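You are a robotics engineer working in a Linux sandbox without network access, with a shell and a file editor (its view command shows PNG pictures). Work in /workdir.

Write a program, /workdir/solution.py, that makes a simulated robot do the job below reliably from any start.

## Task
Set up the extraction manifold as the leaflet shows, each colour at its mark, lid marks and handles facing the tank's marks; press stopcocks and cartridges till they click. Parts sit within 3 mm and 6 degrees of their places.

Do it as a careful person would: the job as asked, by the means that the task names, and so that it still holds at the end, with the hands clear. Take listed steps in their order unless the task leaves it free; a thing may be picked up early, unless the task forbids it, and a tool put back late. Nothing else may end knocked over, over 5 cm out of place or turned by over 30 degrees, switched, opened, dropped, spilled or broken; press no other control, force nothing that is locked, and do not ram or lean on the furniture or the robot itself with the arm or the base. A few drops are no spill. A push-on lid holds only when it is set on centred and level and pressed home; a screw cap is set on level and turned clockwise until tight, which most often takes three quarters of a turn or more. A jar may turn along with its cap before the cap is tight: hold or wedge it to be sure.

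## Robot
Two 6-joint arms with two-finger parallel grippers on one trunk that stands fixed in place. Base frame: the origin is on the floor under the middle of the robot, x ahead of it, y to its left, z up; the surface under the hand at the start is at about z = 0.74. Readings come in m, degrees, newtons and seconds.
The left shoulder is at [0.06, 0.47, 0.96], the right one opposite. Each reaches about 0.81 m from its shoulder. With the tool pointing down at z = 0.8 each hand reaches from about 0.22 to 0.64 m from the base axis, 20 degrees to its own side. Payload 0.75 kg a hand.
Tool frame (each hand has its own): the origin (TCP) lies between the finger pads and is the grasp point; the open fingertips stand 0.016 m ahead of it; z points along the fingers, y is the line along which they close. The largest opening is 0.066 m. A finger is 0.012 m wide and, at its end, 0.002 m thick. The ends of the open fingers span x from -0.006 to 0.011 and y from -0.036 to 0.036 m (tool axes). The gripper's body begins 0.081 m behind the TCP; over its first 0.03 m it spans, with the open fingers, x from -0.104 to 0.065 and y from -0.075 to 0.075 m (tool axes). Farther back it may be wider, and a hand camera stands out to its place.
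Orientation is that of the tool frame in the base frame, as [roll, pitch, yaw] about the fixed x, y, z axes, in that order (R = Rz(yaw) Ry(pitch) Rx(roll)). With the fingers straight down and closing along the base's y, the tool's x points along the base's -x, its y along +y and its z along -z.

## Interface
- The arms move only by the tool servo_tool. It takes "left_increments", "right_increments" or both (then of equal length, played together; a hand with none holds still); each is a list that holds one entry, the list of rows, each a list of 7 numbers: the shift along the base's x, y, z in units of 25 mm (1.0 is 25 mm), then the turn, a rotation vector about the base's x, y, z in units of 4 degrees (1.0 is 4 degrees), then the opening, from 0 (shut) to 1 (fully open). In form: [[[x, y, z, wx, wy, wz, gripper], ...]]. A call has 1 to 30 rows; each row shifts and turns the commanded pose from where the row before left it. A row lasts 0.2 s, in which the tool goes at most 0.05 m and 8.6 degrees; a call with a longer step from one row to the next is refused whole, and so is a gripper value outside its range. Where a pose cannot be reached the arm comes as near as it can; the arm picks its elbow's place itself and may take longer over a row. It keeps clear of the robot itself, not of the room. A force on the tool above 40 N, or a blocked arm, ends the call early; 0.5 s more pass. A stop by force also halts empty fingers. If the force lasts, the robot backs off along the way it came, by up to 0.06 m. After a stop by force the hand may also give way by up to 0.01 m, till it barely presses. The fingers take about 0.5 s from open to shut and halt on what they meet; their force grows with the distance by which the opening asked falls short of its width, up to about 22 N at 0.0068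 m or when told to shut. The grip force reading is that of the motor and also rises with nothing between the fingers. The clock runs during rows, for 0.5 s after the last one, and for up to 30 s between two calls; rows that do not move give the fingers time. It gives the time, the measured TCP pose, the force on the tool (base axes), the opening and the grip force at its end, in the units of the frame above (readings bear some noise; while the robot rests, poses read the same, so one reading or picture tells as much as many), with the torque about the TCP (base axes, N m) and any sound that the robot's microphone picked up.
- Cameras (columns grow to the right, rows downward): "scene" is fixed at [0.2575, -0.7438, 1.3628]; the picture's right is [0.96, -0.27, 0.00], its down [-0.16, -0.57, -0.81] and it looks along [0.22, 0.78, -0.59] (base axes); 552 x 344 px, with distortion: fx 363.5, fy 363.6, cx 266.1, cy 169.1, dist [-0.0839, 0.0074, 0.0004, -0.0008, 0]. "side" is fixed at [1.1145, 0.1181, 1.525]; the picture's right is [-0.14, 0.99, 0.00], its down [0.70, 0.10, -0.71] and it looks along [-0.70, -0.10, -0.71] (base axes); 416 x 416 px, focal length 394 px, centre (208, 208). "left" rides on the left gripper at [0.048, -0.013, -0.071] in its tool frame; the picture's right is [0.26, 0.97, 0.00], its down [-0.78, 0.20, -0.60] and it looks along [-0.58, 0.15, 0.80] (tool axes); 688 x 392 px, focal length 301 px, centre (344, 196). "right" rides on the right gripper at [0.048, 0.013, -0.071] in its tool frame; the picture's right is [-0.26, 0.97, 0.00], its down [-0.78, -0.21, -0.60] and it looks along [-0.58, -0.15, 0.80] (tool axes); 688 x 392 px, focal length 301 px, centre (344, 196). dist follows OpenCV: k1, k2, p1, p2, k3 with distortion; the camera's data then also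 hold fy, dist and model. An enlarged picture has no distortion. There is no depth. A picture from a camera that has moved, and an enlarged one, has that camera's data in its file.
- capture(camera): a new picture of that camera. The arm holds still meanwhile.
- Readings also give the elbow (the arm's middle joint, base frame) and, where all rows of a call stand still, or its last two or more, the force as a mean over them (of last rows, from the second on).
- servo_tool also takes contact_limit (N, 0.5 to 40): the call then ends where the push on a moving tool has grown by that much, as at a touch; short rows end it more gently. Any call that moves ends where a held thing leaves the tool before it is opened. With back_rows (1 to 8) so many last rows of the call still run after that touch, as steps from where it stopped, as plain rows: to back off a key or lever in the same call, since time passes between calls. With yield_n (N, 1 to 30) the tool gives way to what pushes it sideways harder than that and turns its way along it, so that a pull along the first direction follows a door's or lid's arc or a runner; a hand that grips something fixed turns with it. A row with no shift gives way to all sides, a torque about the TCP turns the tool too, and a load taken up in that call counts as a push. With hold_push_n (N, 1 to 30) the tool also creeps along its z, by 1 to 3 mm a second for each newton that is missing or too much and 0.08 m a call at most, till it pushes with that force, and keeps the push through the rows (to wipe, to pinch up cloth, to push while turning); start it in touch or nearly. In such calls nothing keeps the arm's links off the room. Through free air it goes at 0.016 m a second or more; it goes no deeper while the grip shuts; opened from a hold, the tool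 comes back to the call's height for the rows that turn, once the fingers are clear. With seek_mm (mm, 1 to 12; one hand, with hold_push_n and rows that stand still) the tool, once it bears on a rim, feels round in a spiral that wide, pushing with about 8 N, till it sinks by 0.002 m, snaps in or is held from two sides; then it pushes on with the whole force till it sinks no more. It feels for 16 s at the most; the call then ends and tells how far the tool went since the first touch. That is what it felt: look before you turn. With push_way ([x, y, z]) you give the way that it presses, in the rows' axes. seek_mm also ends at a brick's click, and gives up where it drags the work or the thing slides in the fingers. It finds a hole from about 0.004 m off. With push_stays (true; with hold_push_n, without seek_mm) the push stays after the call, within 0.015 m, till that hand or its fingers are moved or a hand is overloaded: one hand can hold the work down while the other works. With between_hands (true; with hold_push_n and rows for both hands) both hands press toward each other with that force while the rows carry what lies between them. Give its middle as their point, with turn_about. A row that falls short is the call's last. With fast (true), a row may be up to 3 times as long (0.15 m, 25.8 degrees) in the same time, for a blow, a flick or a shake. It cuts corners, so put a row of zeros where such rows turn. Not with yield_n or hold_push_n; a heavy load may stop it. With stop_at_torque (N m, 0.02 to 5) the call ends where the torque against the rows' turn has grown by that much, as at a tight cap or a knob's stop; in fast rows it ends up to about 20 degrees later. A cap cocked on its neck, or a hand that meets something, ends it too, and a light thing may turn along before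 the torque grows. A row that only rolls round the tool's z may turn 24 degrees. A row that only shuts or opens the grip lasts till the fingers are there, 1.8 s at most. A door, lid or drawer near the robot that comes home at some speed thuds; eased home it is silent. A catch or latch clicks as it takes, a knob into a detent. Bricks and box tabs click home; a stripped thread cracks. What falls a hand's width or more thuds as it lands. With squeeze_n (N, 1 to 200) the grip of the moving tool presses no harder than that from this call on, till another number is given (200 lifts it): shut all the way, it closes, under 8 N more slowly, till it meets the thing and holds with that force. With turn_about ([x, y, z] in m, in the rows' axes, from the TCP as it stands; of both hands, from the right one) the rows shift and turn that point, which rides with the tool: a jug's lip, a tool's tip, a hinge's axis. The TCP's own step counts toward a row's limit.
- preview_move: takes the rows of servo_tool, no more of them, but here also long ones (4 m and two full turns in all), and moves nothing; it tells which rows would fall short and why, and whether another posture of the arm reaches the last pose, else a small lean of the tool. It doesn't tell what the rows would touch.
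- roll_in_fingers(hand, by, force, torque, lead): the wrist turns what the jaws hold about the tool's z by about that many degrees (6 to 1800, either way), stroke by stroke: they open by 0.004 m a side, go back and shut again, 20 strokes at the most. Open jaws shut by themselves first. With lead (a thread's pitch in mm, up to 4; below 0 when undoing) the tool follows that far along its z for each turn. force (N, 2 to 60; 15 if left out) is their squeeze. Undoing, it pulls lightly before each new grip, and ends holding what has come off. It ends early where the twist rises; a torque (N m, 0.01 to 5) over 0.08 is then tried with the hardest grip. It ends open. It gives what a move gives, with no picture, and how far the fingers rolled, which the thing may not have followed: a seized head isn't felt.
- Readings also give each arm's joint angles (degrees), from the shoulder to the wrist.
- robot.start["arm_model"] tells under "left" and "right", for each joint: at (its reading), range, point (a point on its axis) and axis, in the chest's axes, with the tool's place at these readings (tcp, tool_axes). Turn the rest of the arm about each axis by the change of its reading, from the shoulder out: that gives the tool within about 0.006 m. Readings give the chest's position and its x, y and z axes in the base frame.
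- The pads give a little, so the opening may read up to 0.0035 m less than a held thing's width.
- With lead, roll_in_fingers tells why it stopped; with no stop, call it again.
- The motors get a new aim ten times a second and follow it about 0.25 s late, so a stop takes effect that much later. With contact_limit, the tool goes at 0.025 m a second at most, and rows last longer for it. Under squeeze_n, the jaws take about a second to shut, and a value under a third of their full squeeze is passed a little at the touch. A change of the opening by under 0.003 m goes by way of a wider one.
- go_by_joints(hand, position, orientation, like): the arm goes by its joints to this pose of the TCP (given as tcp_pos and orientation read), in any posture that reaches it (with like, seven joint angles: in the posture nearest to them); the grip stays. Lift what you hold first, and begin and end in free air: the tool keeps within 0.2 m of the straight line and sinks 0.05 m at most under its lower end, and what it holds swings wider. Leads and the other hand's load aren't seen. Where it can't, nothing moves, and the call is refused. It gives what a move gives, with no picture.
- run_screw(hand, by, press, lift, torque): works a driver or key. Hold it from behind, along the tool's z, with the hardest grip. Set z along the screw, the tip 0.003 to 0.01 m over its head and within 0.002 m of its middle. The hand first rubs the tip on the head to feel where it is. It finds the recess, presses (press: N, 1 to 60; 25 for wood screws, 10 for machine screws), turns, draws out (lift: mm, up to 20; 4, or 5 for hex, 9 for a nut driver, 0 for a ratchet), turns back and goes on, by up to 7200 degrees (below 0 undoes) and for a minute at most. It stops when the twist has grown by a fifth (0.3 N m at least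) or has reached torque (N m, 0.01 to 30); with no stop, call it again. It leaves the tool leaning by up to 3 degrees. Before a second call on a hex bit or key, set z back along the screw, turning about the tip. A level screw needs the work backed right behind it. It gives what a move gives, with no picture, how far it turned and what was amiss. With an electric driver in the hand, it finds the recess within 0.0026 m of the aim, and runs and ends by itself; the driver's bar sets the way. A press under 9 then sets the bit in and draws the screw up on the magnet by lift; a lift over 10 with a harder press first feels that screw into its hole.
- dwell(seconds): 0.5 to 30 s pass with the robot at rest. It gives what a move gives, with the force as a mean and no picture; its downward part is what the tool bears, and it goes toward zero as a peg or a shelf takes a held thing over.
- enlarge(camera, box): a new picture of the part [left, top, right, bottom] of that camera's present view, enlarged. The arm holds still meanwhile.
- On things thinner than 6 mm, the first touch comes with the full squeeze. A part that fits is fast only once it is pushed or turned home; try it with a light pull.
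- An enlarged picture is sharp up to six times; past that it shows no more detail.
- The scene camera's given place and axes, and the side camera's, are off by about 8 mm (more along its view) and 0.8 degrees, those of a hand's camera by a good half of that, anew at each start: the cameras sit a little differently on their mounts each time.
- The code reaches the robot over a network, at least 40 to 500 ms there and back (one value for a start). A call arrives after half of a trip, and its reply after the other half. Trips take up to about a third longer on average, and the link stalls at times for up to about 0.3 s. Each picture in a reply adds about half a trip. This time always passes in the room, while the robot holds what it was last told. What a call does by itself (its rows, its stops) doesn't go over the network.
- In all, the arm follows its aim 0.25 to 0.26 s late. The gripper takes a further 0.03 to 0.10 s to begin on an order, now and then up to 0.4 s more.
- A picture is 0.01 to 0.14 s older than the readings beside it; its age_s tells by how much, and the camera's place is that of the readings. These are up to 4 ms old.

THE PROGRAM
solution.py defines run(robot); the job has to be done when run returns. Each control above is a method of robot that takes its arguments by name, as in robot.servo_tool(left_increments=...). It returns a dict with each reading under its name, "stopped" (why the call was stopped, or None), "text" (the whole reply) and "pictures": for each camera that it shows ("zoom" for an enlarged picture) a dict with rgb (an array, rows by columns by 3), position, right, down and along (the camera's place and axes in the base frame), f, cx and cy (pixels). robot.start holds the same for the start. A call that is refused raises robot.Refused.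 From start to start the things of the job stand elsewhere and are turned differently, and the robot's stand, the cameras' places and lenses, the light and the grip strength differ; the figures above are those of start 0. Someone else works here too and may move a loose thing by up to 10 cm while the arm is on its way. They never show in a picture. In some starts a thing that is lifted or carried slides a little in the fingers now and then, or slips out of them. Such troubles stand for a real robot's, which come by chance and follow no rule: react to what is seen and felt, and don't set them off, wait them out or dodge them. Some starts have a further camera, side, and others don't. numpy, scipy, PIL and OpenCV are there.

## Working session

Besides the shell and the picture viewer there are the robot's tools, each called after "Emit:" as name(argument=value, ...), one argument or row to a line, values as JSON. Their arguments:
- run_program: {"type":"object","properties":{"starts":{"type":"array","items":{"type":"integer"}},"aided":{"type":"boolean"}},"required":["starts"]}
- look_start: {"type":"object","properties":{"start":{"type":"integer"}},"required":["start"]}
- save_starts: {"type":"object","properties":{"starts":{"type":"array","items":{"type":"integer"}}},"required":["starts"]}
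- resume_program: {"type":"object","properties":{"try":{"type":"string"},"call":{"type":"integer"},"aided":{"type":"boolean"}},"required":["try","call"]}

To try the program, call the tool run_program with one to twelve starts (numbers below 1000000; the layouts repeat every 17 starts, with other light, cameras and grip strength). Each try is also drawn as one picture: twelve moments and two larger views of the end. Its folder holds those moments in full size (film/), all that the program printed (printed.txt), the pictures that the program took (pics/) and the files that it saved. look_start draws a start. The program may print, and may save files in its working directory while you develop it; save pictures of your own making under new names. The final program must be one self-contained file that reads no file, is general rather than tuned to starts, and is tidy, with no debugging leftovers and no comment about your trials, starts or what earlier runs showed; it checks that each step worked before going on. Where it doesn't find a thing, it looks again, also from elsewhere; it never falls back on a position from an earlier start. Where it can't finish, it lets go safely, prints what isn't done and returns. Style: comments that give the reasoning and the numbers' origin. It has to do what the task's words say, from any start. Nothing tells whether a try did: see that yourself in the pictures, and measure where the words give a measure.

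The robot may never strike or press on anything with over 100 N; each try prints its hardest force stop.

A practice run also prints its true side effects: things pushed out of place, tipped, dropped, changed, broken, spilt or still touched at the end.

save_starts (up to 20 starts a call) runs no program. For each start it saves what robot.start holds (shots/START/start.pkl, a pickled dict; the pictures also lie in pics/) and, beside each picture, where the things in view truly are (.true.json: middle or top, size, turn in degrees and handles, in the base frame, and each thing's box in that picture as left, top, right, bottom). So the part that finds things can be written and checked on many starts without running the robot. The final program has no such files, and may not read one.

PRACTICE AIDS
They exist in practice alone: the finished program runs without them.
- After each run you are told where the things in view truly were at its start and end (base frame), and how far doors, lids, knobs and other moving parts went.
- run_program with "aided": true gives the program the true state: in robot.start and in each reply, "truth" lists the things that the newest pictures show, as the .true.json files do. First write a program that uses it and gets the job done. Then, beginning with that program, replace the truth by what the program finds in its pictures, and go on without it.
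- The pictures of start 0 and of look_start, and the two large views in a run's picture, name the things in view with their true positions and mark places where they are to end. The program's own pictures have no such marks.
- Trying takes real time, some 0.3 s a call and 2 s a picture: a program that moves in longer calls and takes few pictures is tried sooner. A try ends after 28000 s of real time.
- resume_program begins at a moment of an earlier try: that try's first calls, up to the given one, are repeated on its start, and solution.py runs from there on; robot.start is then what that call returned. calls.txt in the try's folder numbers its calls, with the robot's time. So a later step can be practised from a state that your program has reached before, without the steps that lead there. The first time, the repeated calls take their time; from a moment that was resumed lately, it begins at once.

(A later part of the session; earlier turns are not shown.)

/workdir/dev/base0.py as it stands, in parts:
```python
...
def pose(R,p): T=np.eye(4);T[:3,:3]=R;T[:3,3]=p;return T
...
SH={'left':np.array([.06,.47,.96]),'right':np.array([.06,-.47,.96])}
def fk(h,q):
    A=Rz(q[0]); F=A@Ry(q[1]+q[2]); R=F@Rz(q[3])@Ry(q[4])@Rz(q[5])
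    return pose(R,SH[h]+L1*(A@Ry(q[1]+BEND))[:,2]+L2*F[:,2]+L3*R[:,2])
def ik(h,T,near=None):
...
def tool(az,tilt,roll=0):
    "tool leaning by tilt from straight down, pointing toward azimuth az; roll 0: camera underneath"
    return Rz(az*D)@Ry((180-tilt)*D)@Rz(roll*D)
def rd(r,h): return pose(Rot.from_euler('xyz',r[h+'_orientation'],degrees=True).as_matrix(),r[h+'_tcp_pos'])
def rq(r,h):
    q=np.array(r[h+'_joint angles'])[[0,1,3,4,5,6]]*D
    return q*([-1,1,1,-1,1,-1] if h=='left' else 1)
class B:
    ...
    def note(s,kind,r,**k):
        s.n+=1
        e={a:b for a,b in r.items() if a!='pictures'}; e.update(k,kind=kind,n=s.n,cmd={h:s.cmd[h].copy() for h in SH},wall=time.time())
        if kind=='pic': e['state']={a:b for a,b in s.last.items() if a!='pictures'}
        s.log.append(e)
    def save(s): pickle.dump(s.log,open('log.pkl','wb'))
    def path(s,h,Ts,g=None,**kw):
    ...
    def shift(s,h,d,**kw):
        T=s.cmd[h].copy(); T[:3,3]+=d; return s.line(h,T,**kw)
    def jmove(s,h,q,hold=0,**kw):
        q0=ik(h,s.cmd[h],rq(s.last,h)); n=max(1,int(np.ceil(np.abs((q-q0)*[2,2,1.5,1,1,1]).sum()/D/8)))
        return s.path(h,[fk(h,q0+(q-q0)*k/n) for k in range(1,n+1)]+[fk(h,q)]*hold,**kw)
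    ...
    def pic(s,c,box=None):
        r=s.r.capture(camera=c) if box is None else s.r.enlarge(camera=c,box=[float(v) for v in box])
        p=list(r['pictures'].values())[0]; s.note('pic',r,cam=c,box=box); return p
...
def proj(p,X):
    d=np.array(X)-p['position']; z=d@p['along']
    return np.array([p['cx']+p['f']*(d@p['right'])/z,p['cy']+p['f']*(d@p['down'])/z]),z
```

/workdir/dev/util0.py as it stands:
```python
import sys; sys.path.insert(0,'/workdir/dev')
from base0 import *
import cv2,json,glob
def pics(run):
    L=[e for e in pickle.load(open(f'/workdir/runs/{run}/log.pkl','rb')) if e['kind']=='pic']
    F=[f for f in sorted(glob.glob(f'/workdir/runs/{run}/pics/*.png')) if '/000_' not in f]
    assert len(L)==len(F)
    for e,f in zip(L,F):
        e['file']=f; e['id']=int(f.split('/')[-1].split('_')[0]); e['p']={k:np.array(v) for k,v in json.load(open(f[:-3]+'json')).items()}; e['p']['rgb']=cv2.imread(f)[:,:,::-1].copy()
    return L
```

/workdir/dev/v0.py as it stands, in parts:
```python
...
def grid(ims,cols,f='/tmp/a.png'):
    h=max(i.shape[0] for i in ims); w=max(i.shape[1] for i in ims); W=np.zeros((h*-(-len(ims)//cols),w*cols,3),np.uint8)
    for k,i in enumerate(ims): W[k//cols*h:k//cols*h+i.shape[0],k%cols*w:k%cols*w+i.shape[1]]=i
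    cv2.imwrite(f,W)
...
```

View /tmp/a.png

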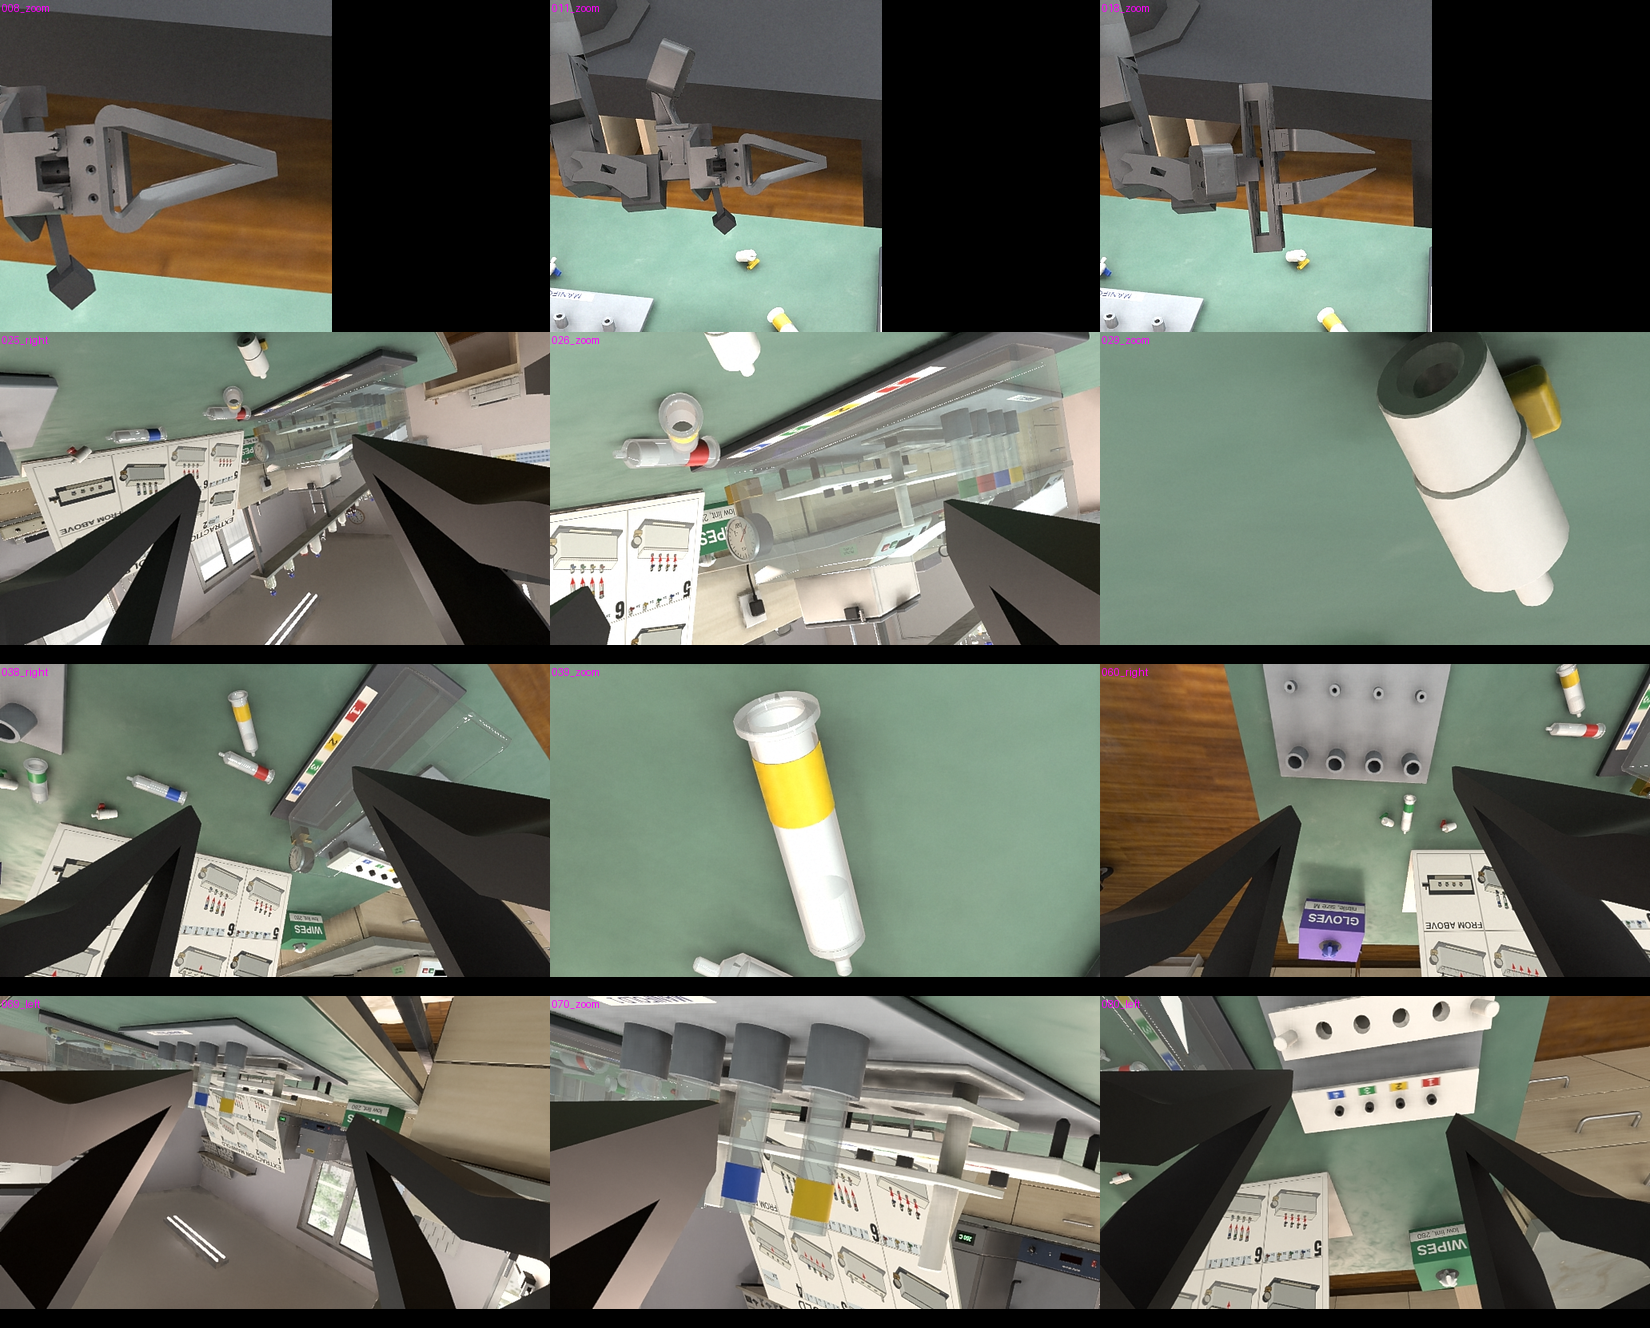

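```bash
cd /workdir && cat dev/e1.py dev/a1.py; cd dev; python3 - <<'E'
from base0 import *
np.set_printoptions(precision=2,suppress=True,linewidth=170)
L=pickle.load(open('/workdir/runs/004_start0/log.pkl','rb'))
print(L[0]['text'])
for e in L[:70]:
    if e['kind']=='pic': continue
    h='right'; q=rq(e,h); qc=ik(h,e['cmd'][h],q); T=rd(e,h)
    print(e['n'],e['kind'],e.get('rows'),e['time'],(e['cmd'][h][:3,3]*1e3).round(1),((T[:3,3]-e['cmd'][h][:3,3])*1e3).round(1),((ik(h,T,q)-qc)/D).round(2),e[h+'_wrist_force'])
E
```

```text
def run(robot):
    print(os.getcwd(),os.cpu_count())
    b=B(robot); h='right'
    try:
        for k in range(3): b.shift(h,[0,0,0])
        q=ik(h,pose(tool(40,40),[.5,-.1,.95]))
        b.jmove(h,q); b.dwell(1); b.dwell(2); b.dwell(5)
        for j in range(6):
            for s in [1]*5+[-1]*10+[1]*5:
                q=q.copy(); q[j]+=s*.4*D*(1 if j<3 else 2); b.jmove(h,q)
            b.dwell(2)
    finally: b.save()
import sys; sys.path.insert(0,'dev')
from base0 import *
np.set_printoptions(precision=2,suppress=True,linewidth=170)
L=pickle.load(open(sys.argv[1]+'/log.pkl','rb')); h='right'
Q=np.array([rq(e,h) for e in L])/D
for j in range(6):
    s=slice(6+21*j,6+21*j+22); print(j,'q',Q[s,j]-Q[s,j][0], 'others span',np.ptp(Q[s],axis=0))
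E=np.array([np.r_[(rd(e,h)[:3,3]-fk(h,rq(e,h))[:3,3])*1e3,Rot.from_matrix(rd(e,h)[:3,:3]@fk(h,rq(e,h))[:3,:3].T).as_rotvec()/D] for e in L])
print(E.mean(0),E.std(0))
for e in L[:10]+L[27:40]: print(e['time'],e[h+'_tcp_pos'],e[h+'_orientation'],e[h+'_joint angles'],e[h+'_wrist_force'],e[h+'_wrist_torque'])
print(np.diff([e['wall'] for e in L])[:20])
time: 0.9
left_tcp_pos: [0.3711, 0.1909, 0.979]
left_orientation: [179.1, -0.9, 179.8]
left_wrist_force: [-1.5, 1.0, -0.9]
left_mean force: [-1.27, 1.18, -0.33]
left_wrist_torque: [-0.05, -0.03, 0.03]
left_gripper_width: 0.0661
left_grasp_force: 0.2
left_joint angles: [41.9, 13.5, 0.0, 87.8, 0.0, 80.0, 41.6]
left_elbow: [0.155, 0.384, 1.238]
right_tcp_pos: [0.3346, -0.1119, 1.0205]
right_orientation: [-179.1, -0.6, -179.8]
right_wrist_force: [1.3, 2.9, 0.9]
right_mean force: [2.24, 2.53, 1.04]
right_wrist_torque: [-0.08, 0.06, 0.02]
right_gripper_width: 0.0661
right_grasp_force: 0.0
right_joint angles: [52.5, 19.3, 0.0, 71.3, 0.0, 90.5, 52.3]
right_elbow: [0.1541, -0.347, 1.2229]
right joints allow a turn about the tool's z of: [120.0, -220.0]
chest position: [-0.0001, -0.0002, 0.96]
chest axes: [[1.0, 0.0, 0.0], [0.0, 1.0, 0.0], [0.0, 0.0, 1.0]]
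1 move 1 0.9 [ 334.5 -111.9 1020.5] [0.1 0.  0. ] [-0.   -0.09  0.14 -0.02 -0.19 -0.  ] [1.3, 2.9, 0.9]
2 move 1 1.9 [ 334.5 -111.9 1020.5] [0.1 0.  0. ] [-0.   -0.09  0.14 -0.02 -0.19 -0.  ] [2.2, 2.8, 1.5]
3 move 1 2.9 [ 334.5 -111.9 1020.5] [ 0.1  0.  -0.1] [-0.   -0.09  0.16 -0.02 -0.21 -0.  ] [1.4, 3.2, 0.4]
4 move 22 8.1 [ 500. -100.  950.] [-3.5  1.2  3.7] [-0.22 -0.5  -0.1   3.19  0.93 -2.96] [0.5, 0.3, 2.7]
5 dwell None 9.8 [ 500. -100.  950.] [-3.7  1.2  2.5] [-0.2  -0.41 -0.04  3.17  0.88 -2.94] [-1.5, -0.3, 1.2]
6 dwell None 12.6 [ 500. -100.  950.] [-3.4  1.   1.9] [-0.25 -0.31 -0.11  3.22  0.96 -3.01] [-0.5, -0.1, 1.6]
7 dwell None 18.4 [ 500. -100.  950.] [-3.4  0.4  0.8] [-0.28 -0.27  0.01  3.14  0.9  -2.89] [-1.9, 0.2, 1.1]
8 move 1 19.4 [497.4 -96.9 950. ] [ 0.4 -3.1  1.1] [-0.68 -0.24 -0.01  2.51  0.69 -2.58] [0.4, -0.1, 2.2]
9 move 1 20.4 [494.8 -93.9 950. ] [ 0.9 -3.9  0.9] [-0.81 -0.26  0.06  2.71  0.63 -2.61] [-1.1, -1.6, 1.3]
10 move 1 21.4 [492.2 -90.9 950. ] [ 0.6 -3.6  0.9] [-0.87 -0.26  0.06  3.35  0.65 -3.3 ] [0.6, 0.1, 2.8]
11 move 1 22.4 [489.5 -87.9 950. ] [ 0.2 -3.5  0.6] [-0.72 -0.3   0.18  2.66  0.55 -2.66] [0.3, -0.1, 0.6]
12 move 1 23.3 [486.8 -84.9 950. ] [ 0.9 -4.1  0.4] [-0.85 -0.27  0.17  2.91  0.53 -2.9 ] [-0.8, -1.9, 1.4]
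13 move 1 24.3 [489.5 -87.9 950. ] [-2.4 -0.5  0.1] [-0.43 -0.22  0.11  3.29  0.65 -3.22] [-1.7, -1.2, 1.0]
14 move 1 25.3 [492.2 -90.9 950. ] [-4.5  2.1  0.2] [-0.01 -0.2   0.05  2.74  0.68 -3.03] [-0.9, -0.7, 1.8]
15 move 1 26.3 [494.8 -93.9 950. ] [-4.4  1.2 -0.4] [-0.12 -0.22  0.16  2.96  0.7  -3.23] [-2.7, -2.6, 0.5]
16 move 1 27.3 [497.4 -96.9 950. ] [-3.7  1.7  0. ] [-0.16 -0.16  0.09  3.21  0.52 -3.1 ] [-1.3, 0.4, 3.0]
17 move 1 28.3 [ 500. -100.  950.] [-3.7  1.7  0.3] [-0.18 -0.22  0.16  3.3   0.41 -3.35] [0.2, 0.2, 1.4]
18 move 1 29.3 [ 502.6 -103.1  950. ] [-3.6  2.1  0.3] [-0.12 -0.2   0.17  3.11  0.27 -3.07] [-1.4, -0.4, 1.0]
19 move 1 30.3 [ 505.1 -106.2  950. ] [-3.4  1.8  0.2] [-0.27 -0.21  0.21  3.81  0.26 -3.73] [-0.8, 0.7, 1.4]
20 move 1 31.3 [ 507.7 -109.3  950. ] [-4.2  1.6 -0.7] [-0.   -0.18  0.2   2.33  0.5  -2.67] [-1.0, -0.6, 0.0]
21 move 1 32.2 [ 510.2 -112.4  950. ] [-3.7  1.3 -0.3] [-0.12 -0.21  0.21  2.75  0.42 -2.67] [0.2, 1.6, 1.6]
22 move 1 33.2 [ 512.6 -115.6  950. ] [-3.5  1.7 -0.2] [-0.22 -0.19  0.22  3.44  0.32 -3.43] [1.0, 1.6, 2.6]
23 move 1 34.2 [ 510.2 -112.4  950. ] [-0.8 -1.8 -0.5] [-0.61 -0.16  0.23  3.15  0.27 -3.24] [1.2, 0.1, 0.4]
24 move 1 35.2 [ 507.7 -109.3  950. ] [ 0.8 -4.6 -1. ] [-0.99 -0.15  0.23  3.46  0.47 -3.34] [-0.9, -0.2, 0.4]
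25 move 1 36.2 [ 505.1 -106.2  950. ] [-0.1 -3.5 -1. ] [-0.75 -0.17  0.26  2.91  0.45 -2.91] [0.4, -1.3, 0.8]
26 move 1 37.2 [ 502.6 -103.1  950. ] [ 0.7 -3.9 -1. ] [-0.85 -0.14  0.25  3.02  0.31 -2.69] [0.0, 0.4, 0.9]
27 move 1 38.2 [ 500. -100.  950.] [ 0.6 -3.5 -1. ] [-0.83 -0.11  0.21  3.19  0.34 -3.07] [0.4, -0.3, 1.4]
28 dwell None 40.9 [ 500. -100.  950.] [ 0.3 -3.4 -1.4] [-0.78 -0.11  0.29  3.05  0.26 -2.99] [0.6, 0.0, 1.6]
29 move 1 42.0 [ 499.9 -100.1  946. ] [-0.3 -3.8  0.5] [-0.77 -0.35  0.24  3.    0.65 -2.93] [-3.9, -2.8, 2.1]
30 move 1 43.0 [ 499.9 -100.1  942. ] [ 0.5 -3.2  3.8] [-0.78 -0.65  0.41  3.08 -0.02 -3.01] [1.0, 0.8, 2.6]
31 move 1 43.9 [ 499.7 -100.2  938. ] [-1.  -3.7  1.2] [-0.76 -0.51  0.41  3.28  0.55 -3.09] [-2.2, -2.1, 0.8]
32 move 1 44.9 [ 499.6 -100.3  934. ] [-0.1 -2.9  2.8] [-0.79 -0.55  0.31  3.47  0.29 -3.35] [-0.5, 0.0, 2.4]
33 move 1 45.9 [ 499.5 -100.5  929.9] [ 0.5 -3.3  2.6] [-0.75 -0.53  0.38  2.8   0.08 -2.75] [-1.1, -0.3, 2.0]
34 move 1 46.9 [ 499.6 -100.3  934. ] [-1.1 -4.2 -3.1] [-0.77 -0.09  0.39  3.11  0.64 -3.1 ] [-3.0, -2.3, -0.4]
35 move 1 48.0 [ 499.7 -100.2  938. ] [-1.3 -4.2 -7.1] [-0.75  0.31  0.39  3.09  0.64 -3.07] [0.2, 0.8, 0.0]
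36 move 1 49.0 [ 499.9 -100.1  942. ] [ -1.2  -4.4 -10.9] [-0.7   0.72  0.33  2.6   0.68 -2.59] [1.0, -0.9, -2.1]
37 move 1 50.0 [ 499.9 -100.1  946. ] [ -1.6  -3.4 -14.3] [-0.72  1.07  0.38  3.35  0.49 -3.19] [4.2, 3.2, -2.1]
38 move 1 51.0 [ 500. -100.  950.] [ -0.6  -3.7 -14.7] [-0.68  1.16  0.36  2.61  0.31 -2.59] [5.0, 2.3, -1.4]
39 move 1 52.0 [ 500. -100.  954.] [ -1.5  -3.2 -15.3] [-0.69  1.14  0.46  3.25  0.34 -3.17] [2.6, 2.4, -3.4]
40 move 1 53.0 [500.1 -99.9 958. ] [ -0.8  -3.8 -13.7] [-0.73  1.02  0.37  2.93  0.45 -3.06] [5.2, 2.9, -1.4]
41 move 1 54.0 [500.1 -99.9 962. ] [ -0.8  -3.8 -15.3] [-0.68  1.18  0.35  2.66  0.5  -2.79] [3.2, 1.5, -3.2]
42 move 1 54.9 [ 500.  -100.   966.1] [ -1.4  -4.1 -16.8] [-0.68  1.25  0.34  2.71  0.84 -2.75] [1.1, 0.0, -4.2]
43 move 1 55.9 [ 500.  -100.   970.1] [ -1.   -2.6 -14.8] [-0.68  1.17  0.29  3.31  0.49 -3.36] [3.2, 2.7, -2.1]
44 move 1 56.9 [ 500.  -100.   966.1] [ -0.5  -2.8 -10.4] [-0.68  0.76  0.27  3.03  0.41 -3.19] [3.2, 1.6, -0.7]
45 move 1 57.9 [500.1 -99.9 962. ] [-0.2 -3.  -6. ] [-0.64  0.34  0.27  2.56  0.31 -2.74] [1.1, -0.8, -1.9]
46 move 1 58.9 [500.1 -99.9 958. ] [-0.3 -2.9 -2. ] [-0.62 -0.06  0.28  2.53  0.31 -2.71] [-0.8, -2.2, 0.1]
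47 move 1 59.9 [ 500. -100.  954.] [ 0.2 -2.6  2.3] [-0.63 -0.46  0.32  2.57  0.07 -2.75] [0.2, -0.1, 1.9]
48 move 1 60.8 [ 500. -100.  950.] [-0.5 -3.3  2. ] [-0.64 -0.55  0.42  2.56  0.26 -2.75] [-0.9, -1.6, 0.6]
49 dwell None 63.6 [ 500. -100.  950.] [-0.6 -3.2  1.5] [-0.63 -0.48  0.38  2.53  0.34 -2.71] [-1.1, -1.8, 0.6]
50 move 1 64.6 [ 498.6 -101.2  947.2] [-0.4 -2.5  2. ] [-0.64 -0.38  0.06  2.8   0.66 -2.87] [-2.6, -2.0, -0.2]
51 move 1 65.6 [ 497.1 -102.4  944.3] [ 0.5 -1.5  3. ] [-0.61 -0.35 -0.    2.79  0.28 -2.85] [1.0, 1.2, 2.4]
52 move 1 66.6 [ 495.7 -103.6  941.5] [ 0.8 -1.3  3.1] [-0.62 -0.32 -0.03  2.84  0.17 -2.68] [1.6, 1.1, 1.0]
53 move 1 67.6 [ 494.2 -104.9  938.8] [ 0.7 -1.2  3.6] [-0.62 -0.34 -0.15  2.87  0.43 -2.85] [0.3, 0.4, 1.5]
54 move 1 68.5 [ 492.7 -106.1  936. ] [-0.  -1.2  2.9] [-0.59 -0.32 -0.13  2.97  0.58 -2.76] [1.2, 1.4, 2.8]
55 move 1 69.5 [ 494.2 -104.9  938.8] [-1.6 -2.4 -0.2] [-0.58 -0.31  0.31  2.92  0.53 -2.95] [-2.5, -1.0, 0.4]
56 move 1 70.5 [ 495.7 -103.6  941.5] [-2.8 -3.5 -2.7] [-0.61 -0.29  0.69  3.11  0.45 -3.21] [-2.1, -3.0, -0.3]
57 move 1 71.5 [ 497.1 -102.4  944.3] [-3.4 -4.  -3.5] [-0.56 -0.29  0.71  2.81  0.71 -2.91] [-5.5, -5.3, -0.5]
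58 move 1 72.5 [ 498.6 -101.2  947.2] [-4.4 -3.9 -5. ] [-0.57 -0.28  0.94  3.28  0.58 -3.1 ] [-5.2, -3.7, 0.4]
59 move 1 73.4 [ 500. -100.  950.] [-3.8 -4.1 -5. ] [-0.57 -0.26  0.96  3.02  0.44 -2.94] [-4.4, -3.9, -0.6]
60 move 1 74.4 [501.4 -98.8 952.8] [-3.2 -3.8 -4.4] [-0.56 -0.23  0.83  2.85  0.44 -2.93] [-2.7, -3.7, -0.7]
61 move 1 75.4 [502.8 -97.6 955.7] [-2.9 -4.2 -4. ] [-0.6  -0.24  0.7   2.81  0.68 -3.01] [-4.4, -5.0, -1.7]
62 move 1 76.4 [504.2 -96.5 958.6] [-3.2 -3.7 -4.4] [-0.6  -0.21  0.72  3.12  0.62 -2.96] [-6.5, -4.1, -1.8]
63 move 1 77.4 [505.5 -95.3 961.5] [-3.3 -4.  -5.2] [-0.59 -0.24  0.98  3.07  0.3  -3.  ] [-3.7, -3.5, 0.9]
64 move 1 78.4 [506.9 -94.2 964.3] [-2.8 -3.9 -4.2] [-0.57 -0.23  0.77  2.74  0.49 -2.76] [-4.9, -5.1, -1.7]
65 move 1 79.4 [505.5 -95.3 961.5] [-0.4 -2.3 -0.5] [-0.6  -0.19  0.26  2.81  0.26 -2.85] [0.1, -0.5, 2.2]
66 move 1 80.3 [504.2 -96.5 958.6] [ 0.4 -1.   1.7] [-0.55 -0.2   0.02  2.75  0.11 -2.77] [2.6, 0.5, 1.9]
67 move 1 81.3 [502.8 -97.6 955.7] [ 0.7 -1.1  2.2] [-0.56 -0.2  -0.07  2.69  0.2  -2.57] [2.2, 1.0, 2.2]
68 move 1 82.3 [501.4 -98.8 952.8] [-0.6 -1.1  0.4] [-0.54 -0.19  0.2   3.01  0.13 -2.91] [0.9, 2.7, 2.6]
69 move 1 83.3 [ 500. -100.  950.] [-0.3 -1.5  0.4] [-0.57 -0.17  0.1   2.88  0.3  -2.98] [2.5, 1.3, 1.6]
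70 dwell None 86.1 [ 500. -100.  950.] [-0.8 -1.8 -0.3] [-0.56 -0.19  0.23  2.87  0.29 -2.96] [1.5, 1.5, 2.2]
```

```bash
cd /workdir && cat dev/e2.py; rm -f /tmp/a.png; ls runs/005_start14/pics/*.png | tr '\n' ' ' | sed 's#runs/005_start14/pics/##g'; cd dev; python3 - <<'E'
from v0 import *
L=util0.pics('005_start14')
print([(e['id'],e['cam'],e['state'][e['cam']+'_gripper_width']) for e in L if e['cam'] in('left','right')])
sel=[e for e in L if e['cam']=='right']
grid([cv2.resize(e['p']['rgb'][:,:,::-1],None,fx=.75,fy=.75) for e in sel[:6]+sel[-3:]],3)
E
```

```text
CAM={'left':np.array([.048,-.013,-.071]),'right':np.array([.048,.013,-.071])}
def run(robot):
    b=B(robot); T={t['name']:np.array(t['centre']) for t in robot.start['truth']}
    print(time.time())
    try:
        for h in SH:
            b.shift(h,[0,0,.04])
        b.jmove('left',ik('left',pose(tool(-10,0),[.35,.55,1.05])))
        b.jmove('right',ik('right',pose(tool(10,0),[.35,-.5,1.05])))
        for c in ('scene','side'):
            for n,r in (('glass manifold tank',.19),('white tube rack',.15),('manifold lid',.15)):
                try: b.zoom(c,T[n],r)
                except Exception as e: print(e)
        rng=np.random.default_rng(1)
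        for h,n in (('left','manifold lid'),('right','glass manifold tank')):
            k=0
            while k<14:
                X=T[n]; d=X-SH[h]; az=np.arctan2(d[1],d[0])/D
                R=tool(az+rng.uniform(-40,40),rng.uniform(0,55),rng.uniform(-170,170))
                p=X-R[:,2]*rng.uniform(.12,.25)
                q=ik(h,pose(R,p))
                if q is None or p[2]<.92 or p[0]>.56 or abs(q[5])>170*D or q[4]<15*D or abs(q[3])>80*D or q[1]>60*D: continue
                b.jmove(h,q,hold=1,g=[1,0,.5][k%3]); b.pic(h); k+=1
            b.jmove(h,ik(h,pose(tool(0,0),[.35,SH[h][1],1.05])))
    finally: b.save(); print(time.time())
000_left.png 000_right.png 000_scene.png 000_side.png 009_zoom.png 010_zoom.png 011_zoom.png 012_zoom.png 014_zoom.png 015_zoom.png 019_left.png 022_left.png 025_left.png 028_left.png 032_left.png 036_left.png 039_left.png 043_left.png 046_left.png 048_left.png 051_left.png 054_left.png 058_left.png 062_left.png 068_right.png 070_right.png 073_right.png 075_right.png 079_right.png 083_right.png 085_right.png 089_right.png 092_right.png 096_right.png 099_right.png 102_right.png 106_right.png 111_right.png [(19, 'left', 0.0661), (22, 'left', 0.0), (25, 'left', 0.0329), (28, 'left', 0.0661), (32, 'left', 0.0), (36, 'left', 0.0329), (39, 'left', 0.0661), (43, 'left', 0.0), (46, 'left', 0.0329), (48, 'left', 0.0661), (51, 'left', 0.0), (54, 'left', 0.0329), (58, 'left', 0.0661), (62, 'left', 0.0), (68, 'right', 0.0661), (70, 'right', 0.0), (73, 'right', 0.0329), (75, 'right', 0.0661), (79, 'right', 0.0), (83, 'right', 0.0329), (85, 'right', 0.0661), (89, 'right', 0.0), (92, 'right', 0.0329), (96, 'right', 0.0661), (99, 'right', 0.0), (102, 'right', 0.0329), (106, 'right', 0.0661), (111, 'right', 0.0)]
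```

View /tmp/a.png

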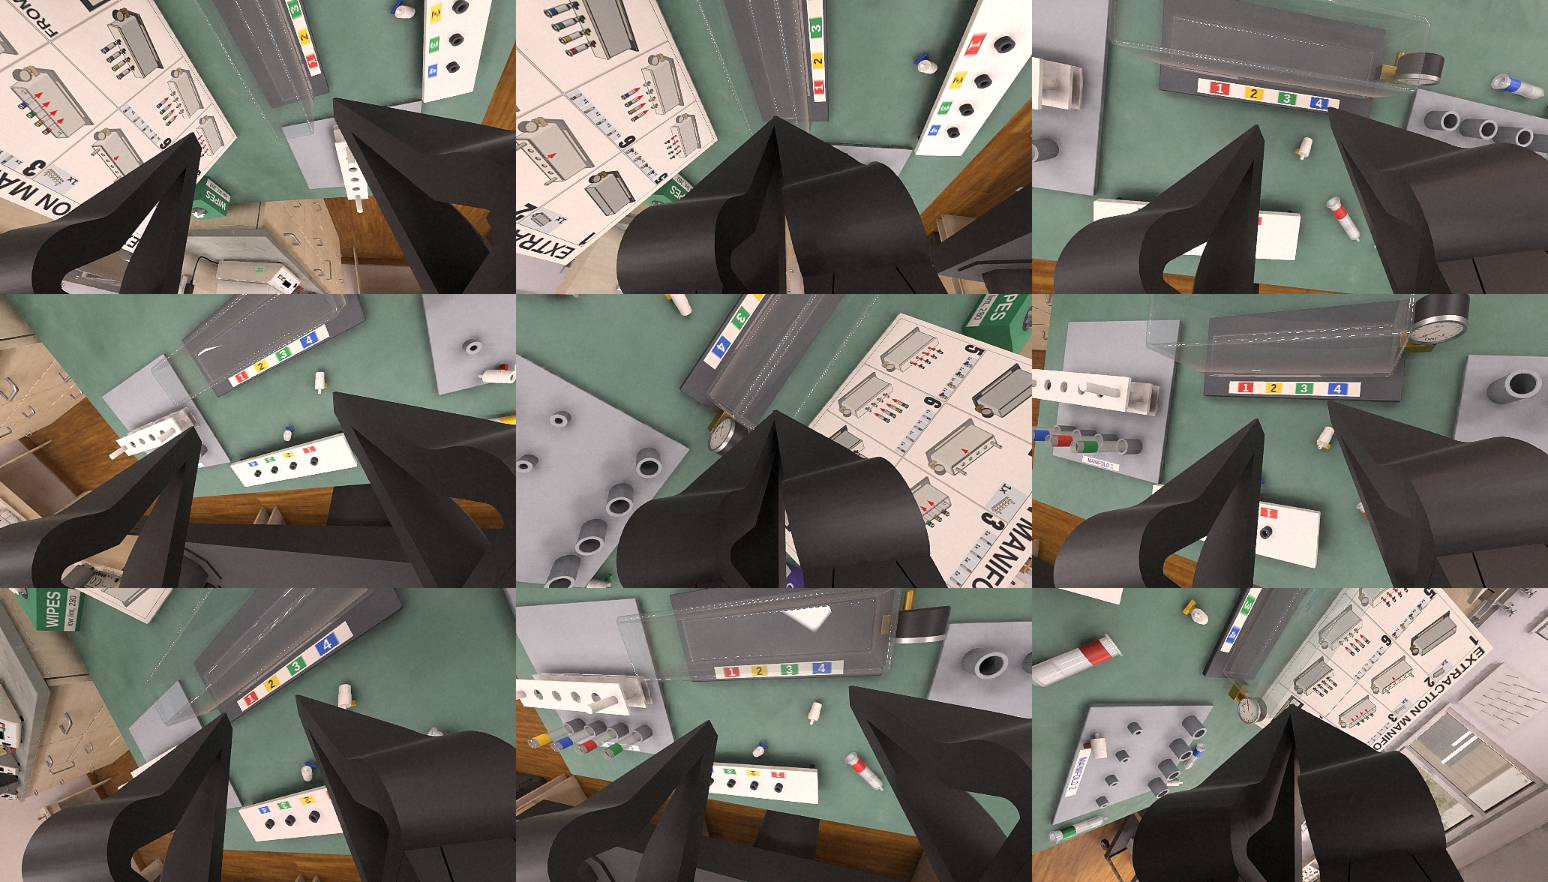

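```bash
cd /workdir && cat > dev/e4.py <<'E'
SURVEY=[((.27,-.30,1.08),0,0,0),((.50,-.33,1.06),0,5,0),((.55,-.22,1.03),-95,0,0),((.45,-.14,1.04),90,0,0),((.52,-.18,1.0),100,35,0),((.33,-.05,1.0),10,25,0),((.42,0,1.02),50,55,130)]
def run(robot):
    b=B(robot); T={t['name']:np.array(t['centre']) for t in robot.start['truth']}; t0=time.time()
    rng=np.random.default_rng(1)
    def sp(h,k):
        s=1 if h=='right' else -1; p,az,ti,ro=SURVEY[k]; return ik(h,pose(tool(az*s,ti,ro*s),np.array(p)*[1,s,1]))
    try:
        for h in SH: b.jmove(h,sp(h,0))
        for h in SH:
            done=set()
            for g in (1,.4):
                b.shift(h,[0,0,0],g=g); cx=344+(-28 if h=='left' else 28)*0; w=125 if g==1 else 70
                b.pic(h,[cx-w,150-w*.57,cx+w,150+w*.57])
            for k in range(len(SURVEY)):
                b.jmove(h,sp(h,k),hold=1,g=0); P=b.pic(h); T.update({t['name']:np.array(t['centre']) for t in b.log[-1].get('truth',[])})
                if h=='right' and k<4:
                    for n in T:
                        u,z=proj(P,T[n])
                        if 'stopcock' in n and n not in done and 20<u[0]<668 and 15<u[1]<135+.5*abs(u[0]-344):
                            done.add(n); u=np.clip(u,[58,33],[630,359]); b.pic(h,[u[0]-57,u[1]-32.5,u[0]+57,u[1]+32.5])
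            b.jmove(h,sp(h,0))
        print('survey',b.last['time'],time.time()-t0)
        h='right'; band=np.array([.33,.85,.4,.25,.25,.25])*D
        for p,az,ti in (((.45,-.1,.9),40,10),((.4,-.05,1.05),70,95)):
            X=pose(tool(az,ti),p); q=ik(h,X,np.array([0,0,1,0,-1 if ti>90 else 1,0]))
            if ti<90:
                r=robot.go_by_joints(hand=h,position=list(p),orientation=Rot.from_matrix(X[:3,:3]).as_euler('xyz',degrees=True).tolist(),like=np.insert(q/D,2,0).tolist()); b.last=r; b.cmd[h]=X; b.note('gbj',r); print(r['time'],r['text'][-300:])
            else: b.jmove(h,q)
            print(q/D,rq(b.last,h)/D)
            for mode in ('over','centre','dither'):
                for i in range(6):
                    Y=X.copy(); Y[:3,3]+=rng.normal(0,.008,3); qt=ik(h,Y,q); s=np.sign(qt-q); mid=(q+qt)/2
                    qs=[mid+band*s,qt+band*s,qt+band*s]
                    if mode=='centre': qs+=[qt+band*s,qt]
                    if mode=='dither': qs=[mid+band*s]+[qt+band*s*a for a in (1.4,1.4,-1.3,-1.3,1.15,1.15,-1,-1,.85,.85,-.6,0)]
                    b.path(h,[fk(h,x) for x in qs]); b.log[-1].update(mode=mode,qt=qt,s=s,q0=q); q=qt
        b.jmove(h,sp(h,0)); print(sp(h,0)/D,rq(b.last,h)/D)
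    finally: b.save(); print(b.last['time'],time.time()-t0)
E
cat dev/base0.py dev/e4.py > solution.py; python3 - <<'E'
exec(open('solution.py').read())
np.set_printoptions(precision=0,suppress=True)
for p,az,ti,ro in SURVEY: print(ik('right',pose(tool(az,ti,ro),p))/D)
print(ik('right',pose(tool(70,95),(.4,-.05,1.05)),np.array([0,0,1,0,-1,0]))/D)
E
```

```text
[ 39. -17. 104.  -0.  93.  39.]
[18. 17. 67. -2. 91. 18.]
Traceback (most recent call last):
  File "<stdin>", line 3, in <module>
TypeError: unsupported operand type(s) for /: 'NoneType' and 'float'
```

```bash
cd /workdir && sed -i 's/((.55,-.22,1.03),-95,0,0)/((.52,-.24,1.02),-95,0,0)/' dev/e4.py; cat dev/base0.py dev/e4.py > solution.py; python3 - <<'E'
exec(open('solution.py').read())
np.set_printoptions(precision=0,suppress=True)
for p,az,ti,ro in SURVEY: print(ik('right',pose(tool(az,ti,ro),p))/D)
print(ik('right',pose(tool(70,95),(.4,-.05,1.05)),np.array([0,0,1,0,-1,0]))/D)
E
```

```text
[ 39. -17. 104.  -0.  93.  39.]
[18. 17. 67. -2. 91. 18.]
[ 27.  34.  47.  -0.  99. 122.]
[ 40.  34.  43.   0. 103. -50.]
[ 20.  33.  61.  35.  81. -83.]
[ 65.  18.  81. -22.  68.  61.]
[ 54.  17.  92. -10.  17. 142.]
[ 41.  15. 117. -37. -54.  27.]
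```

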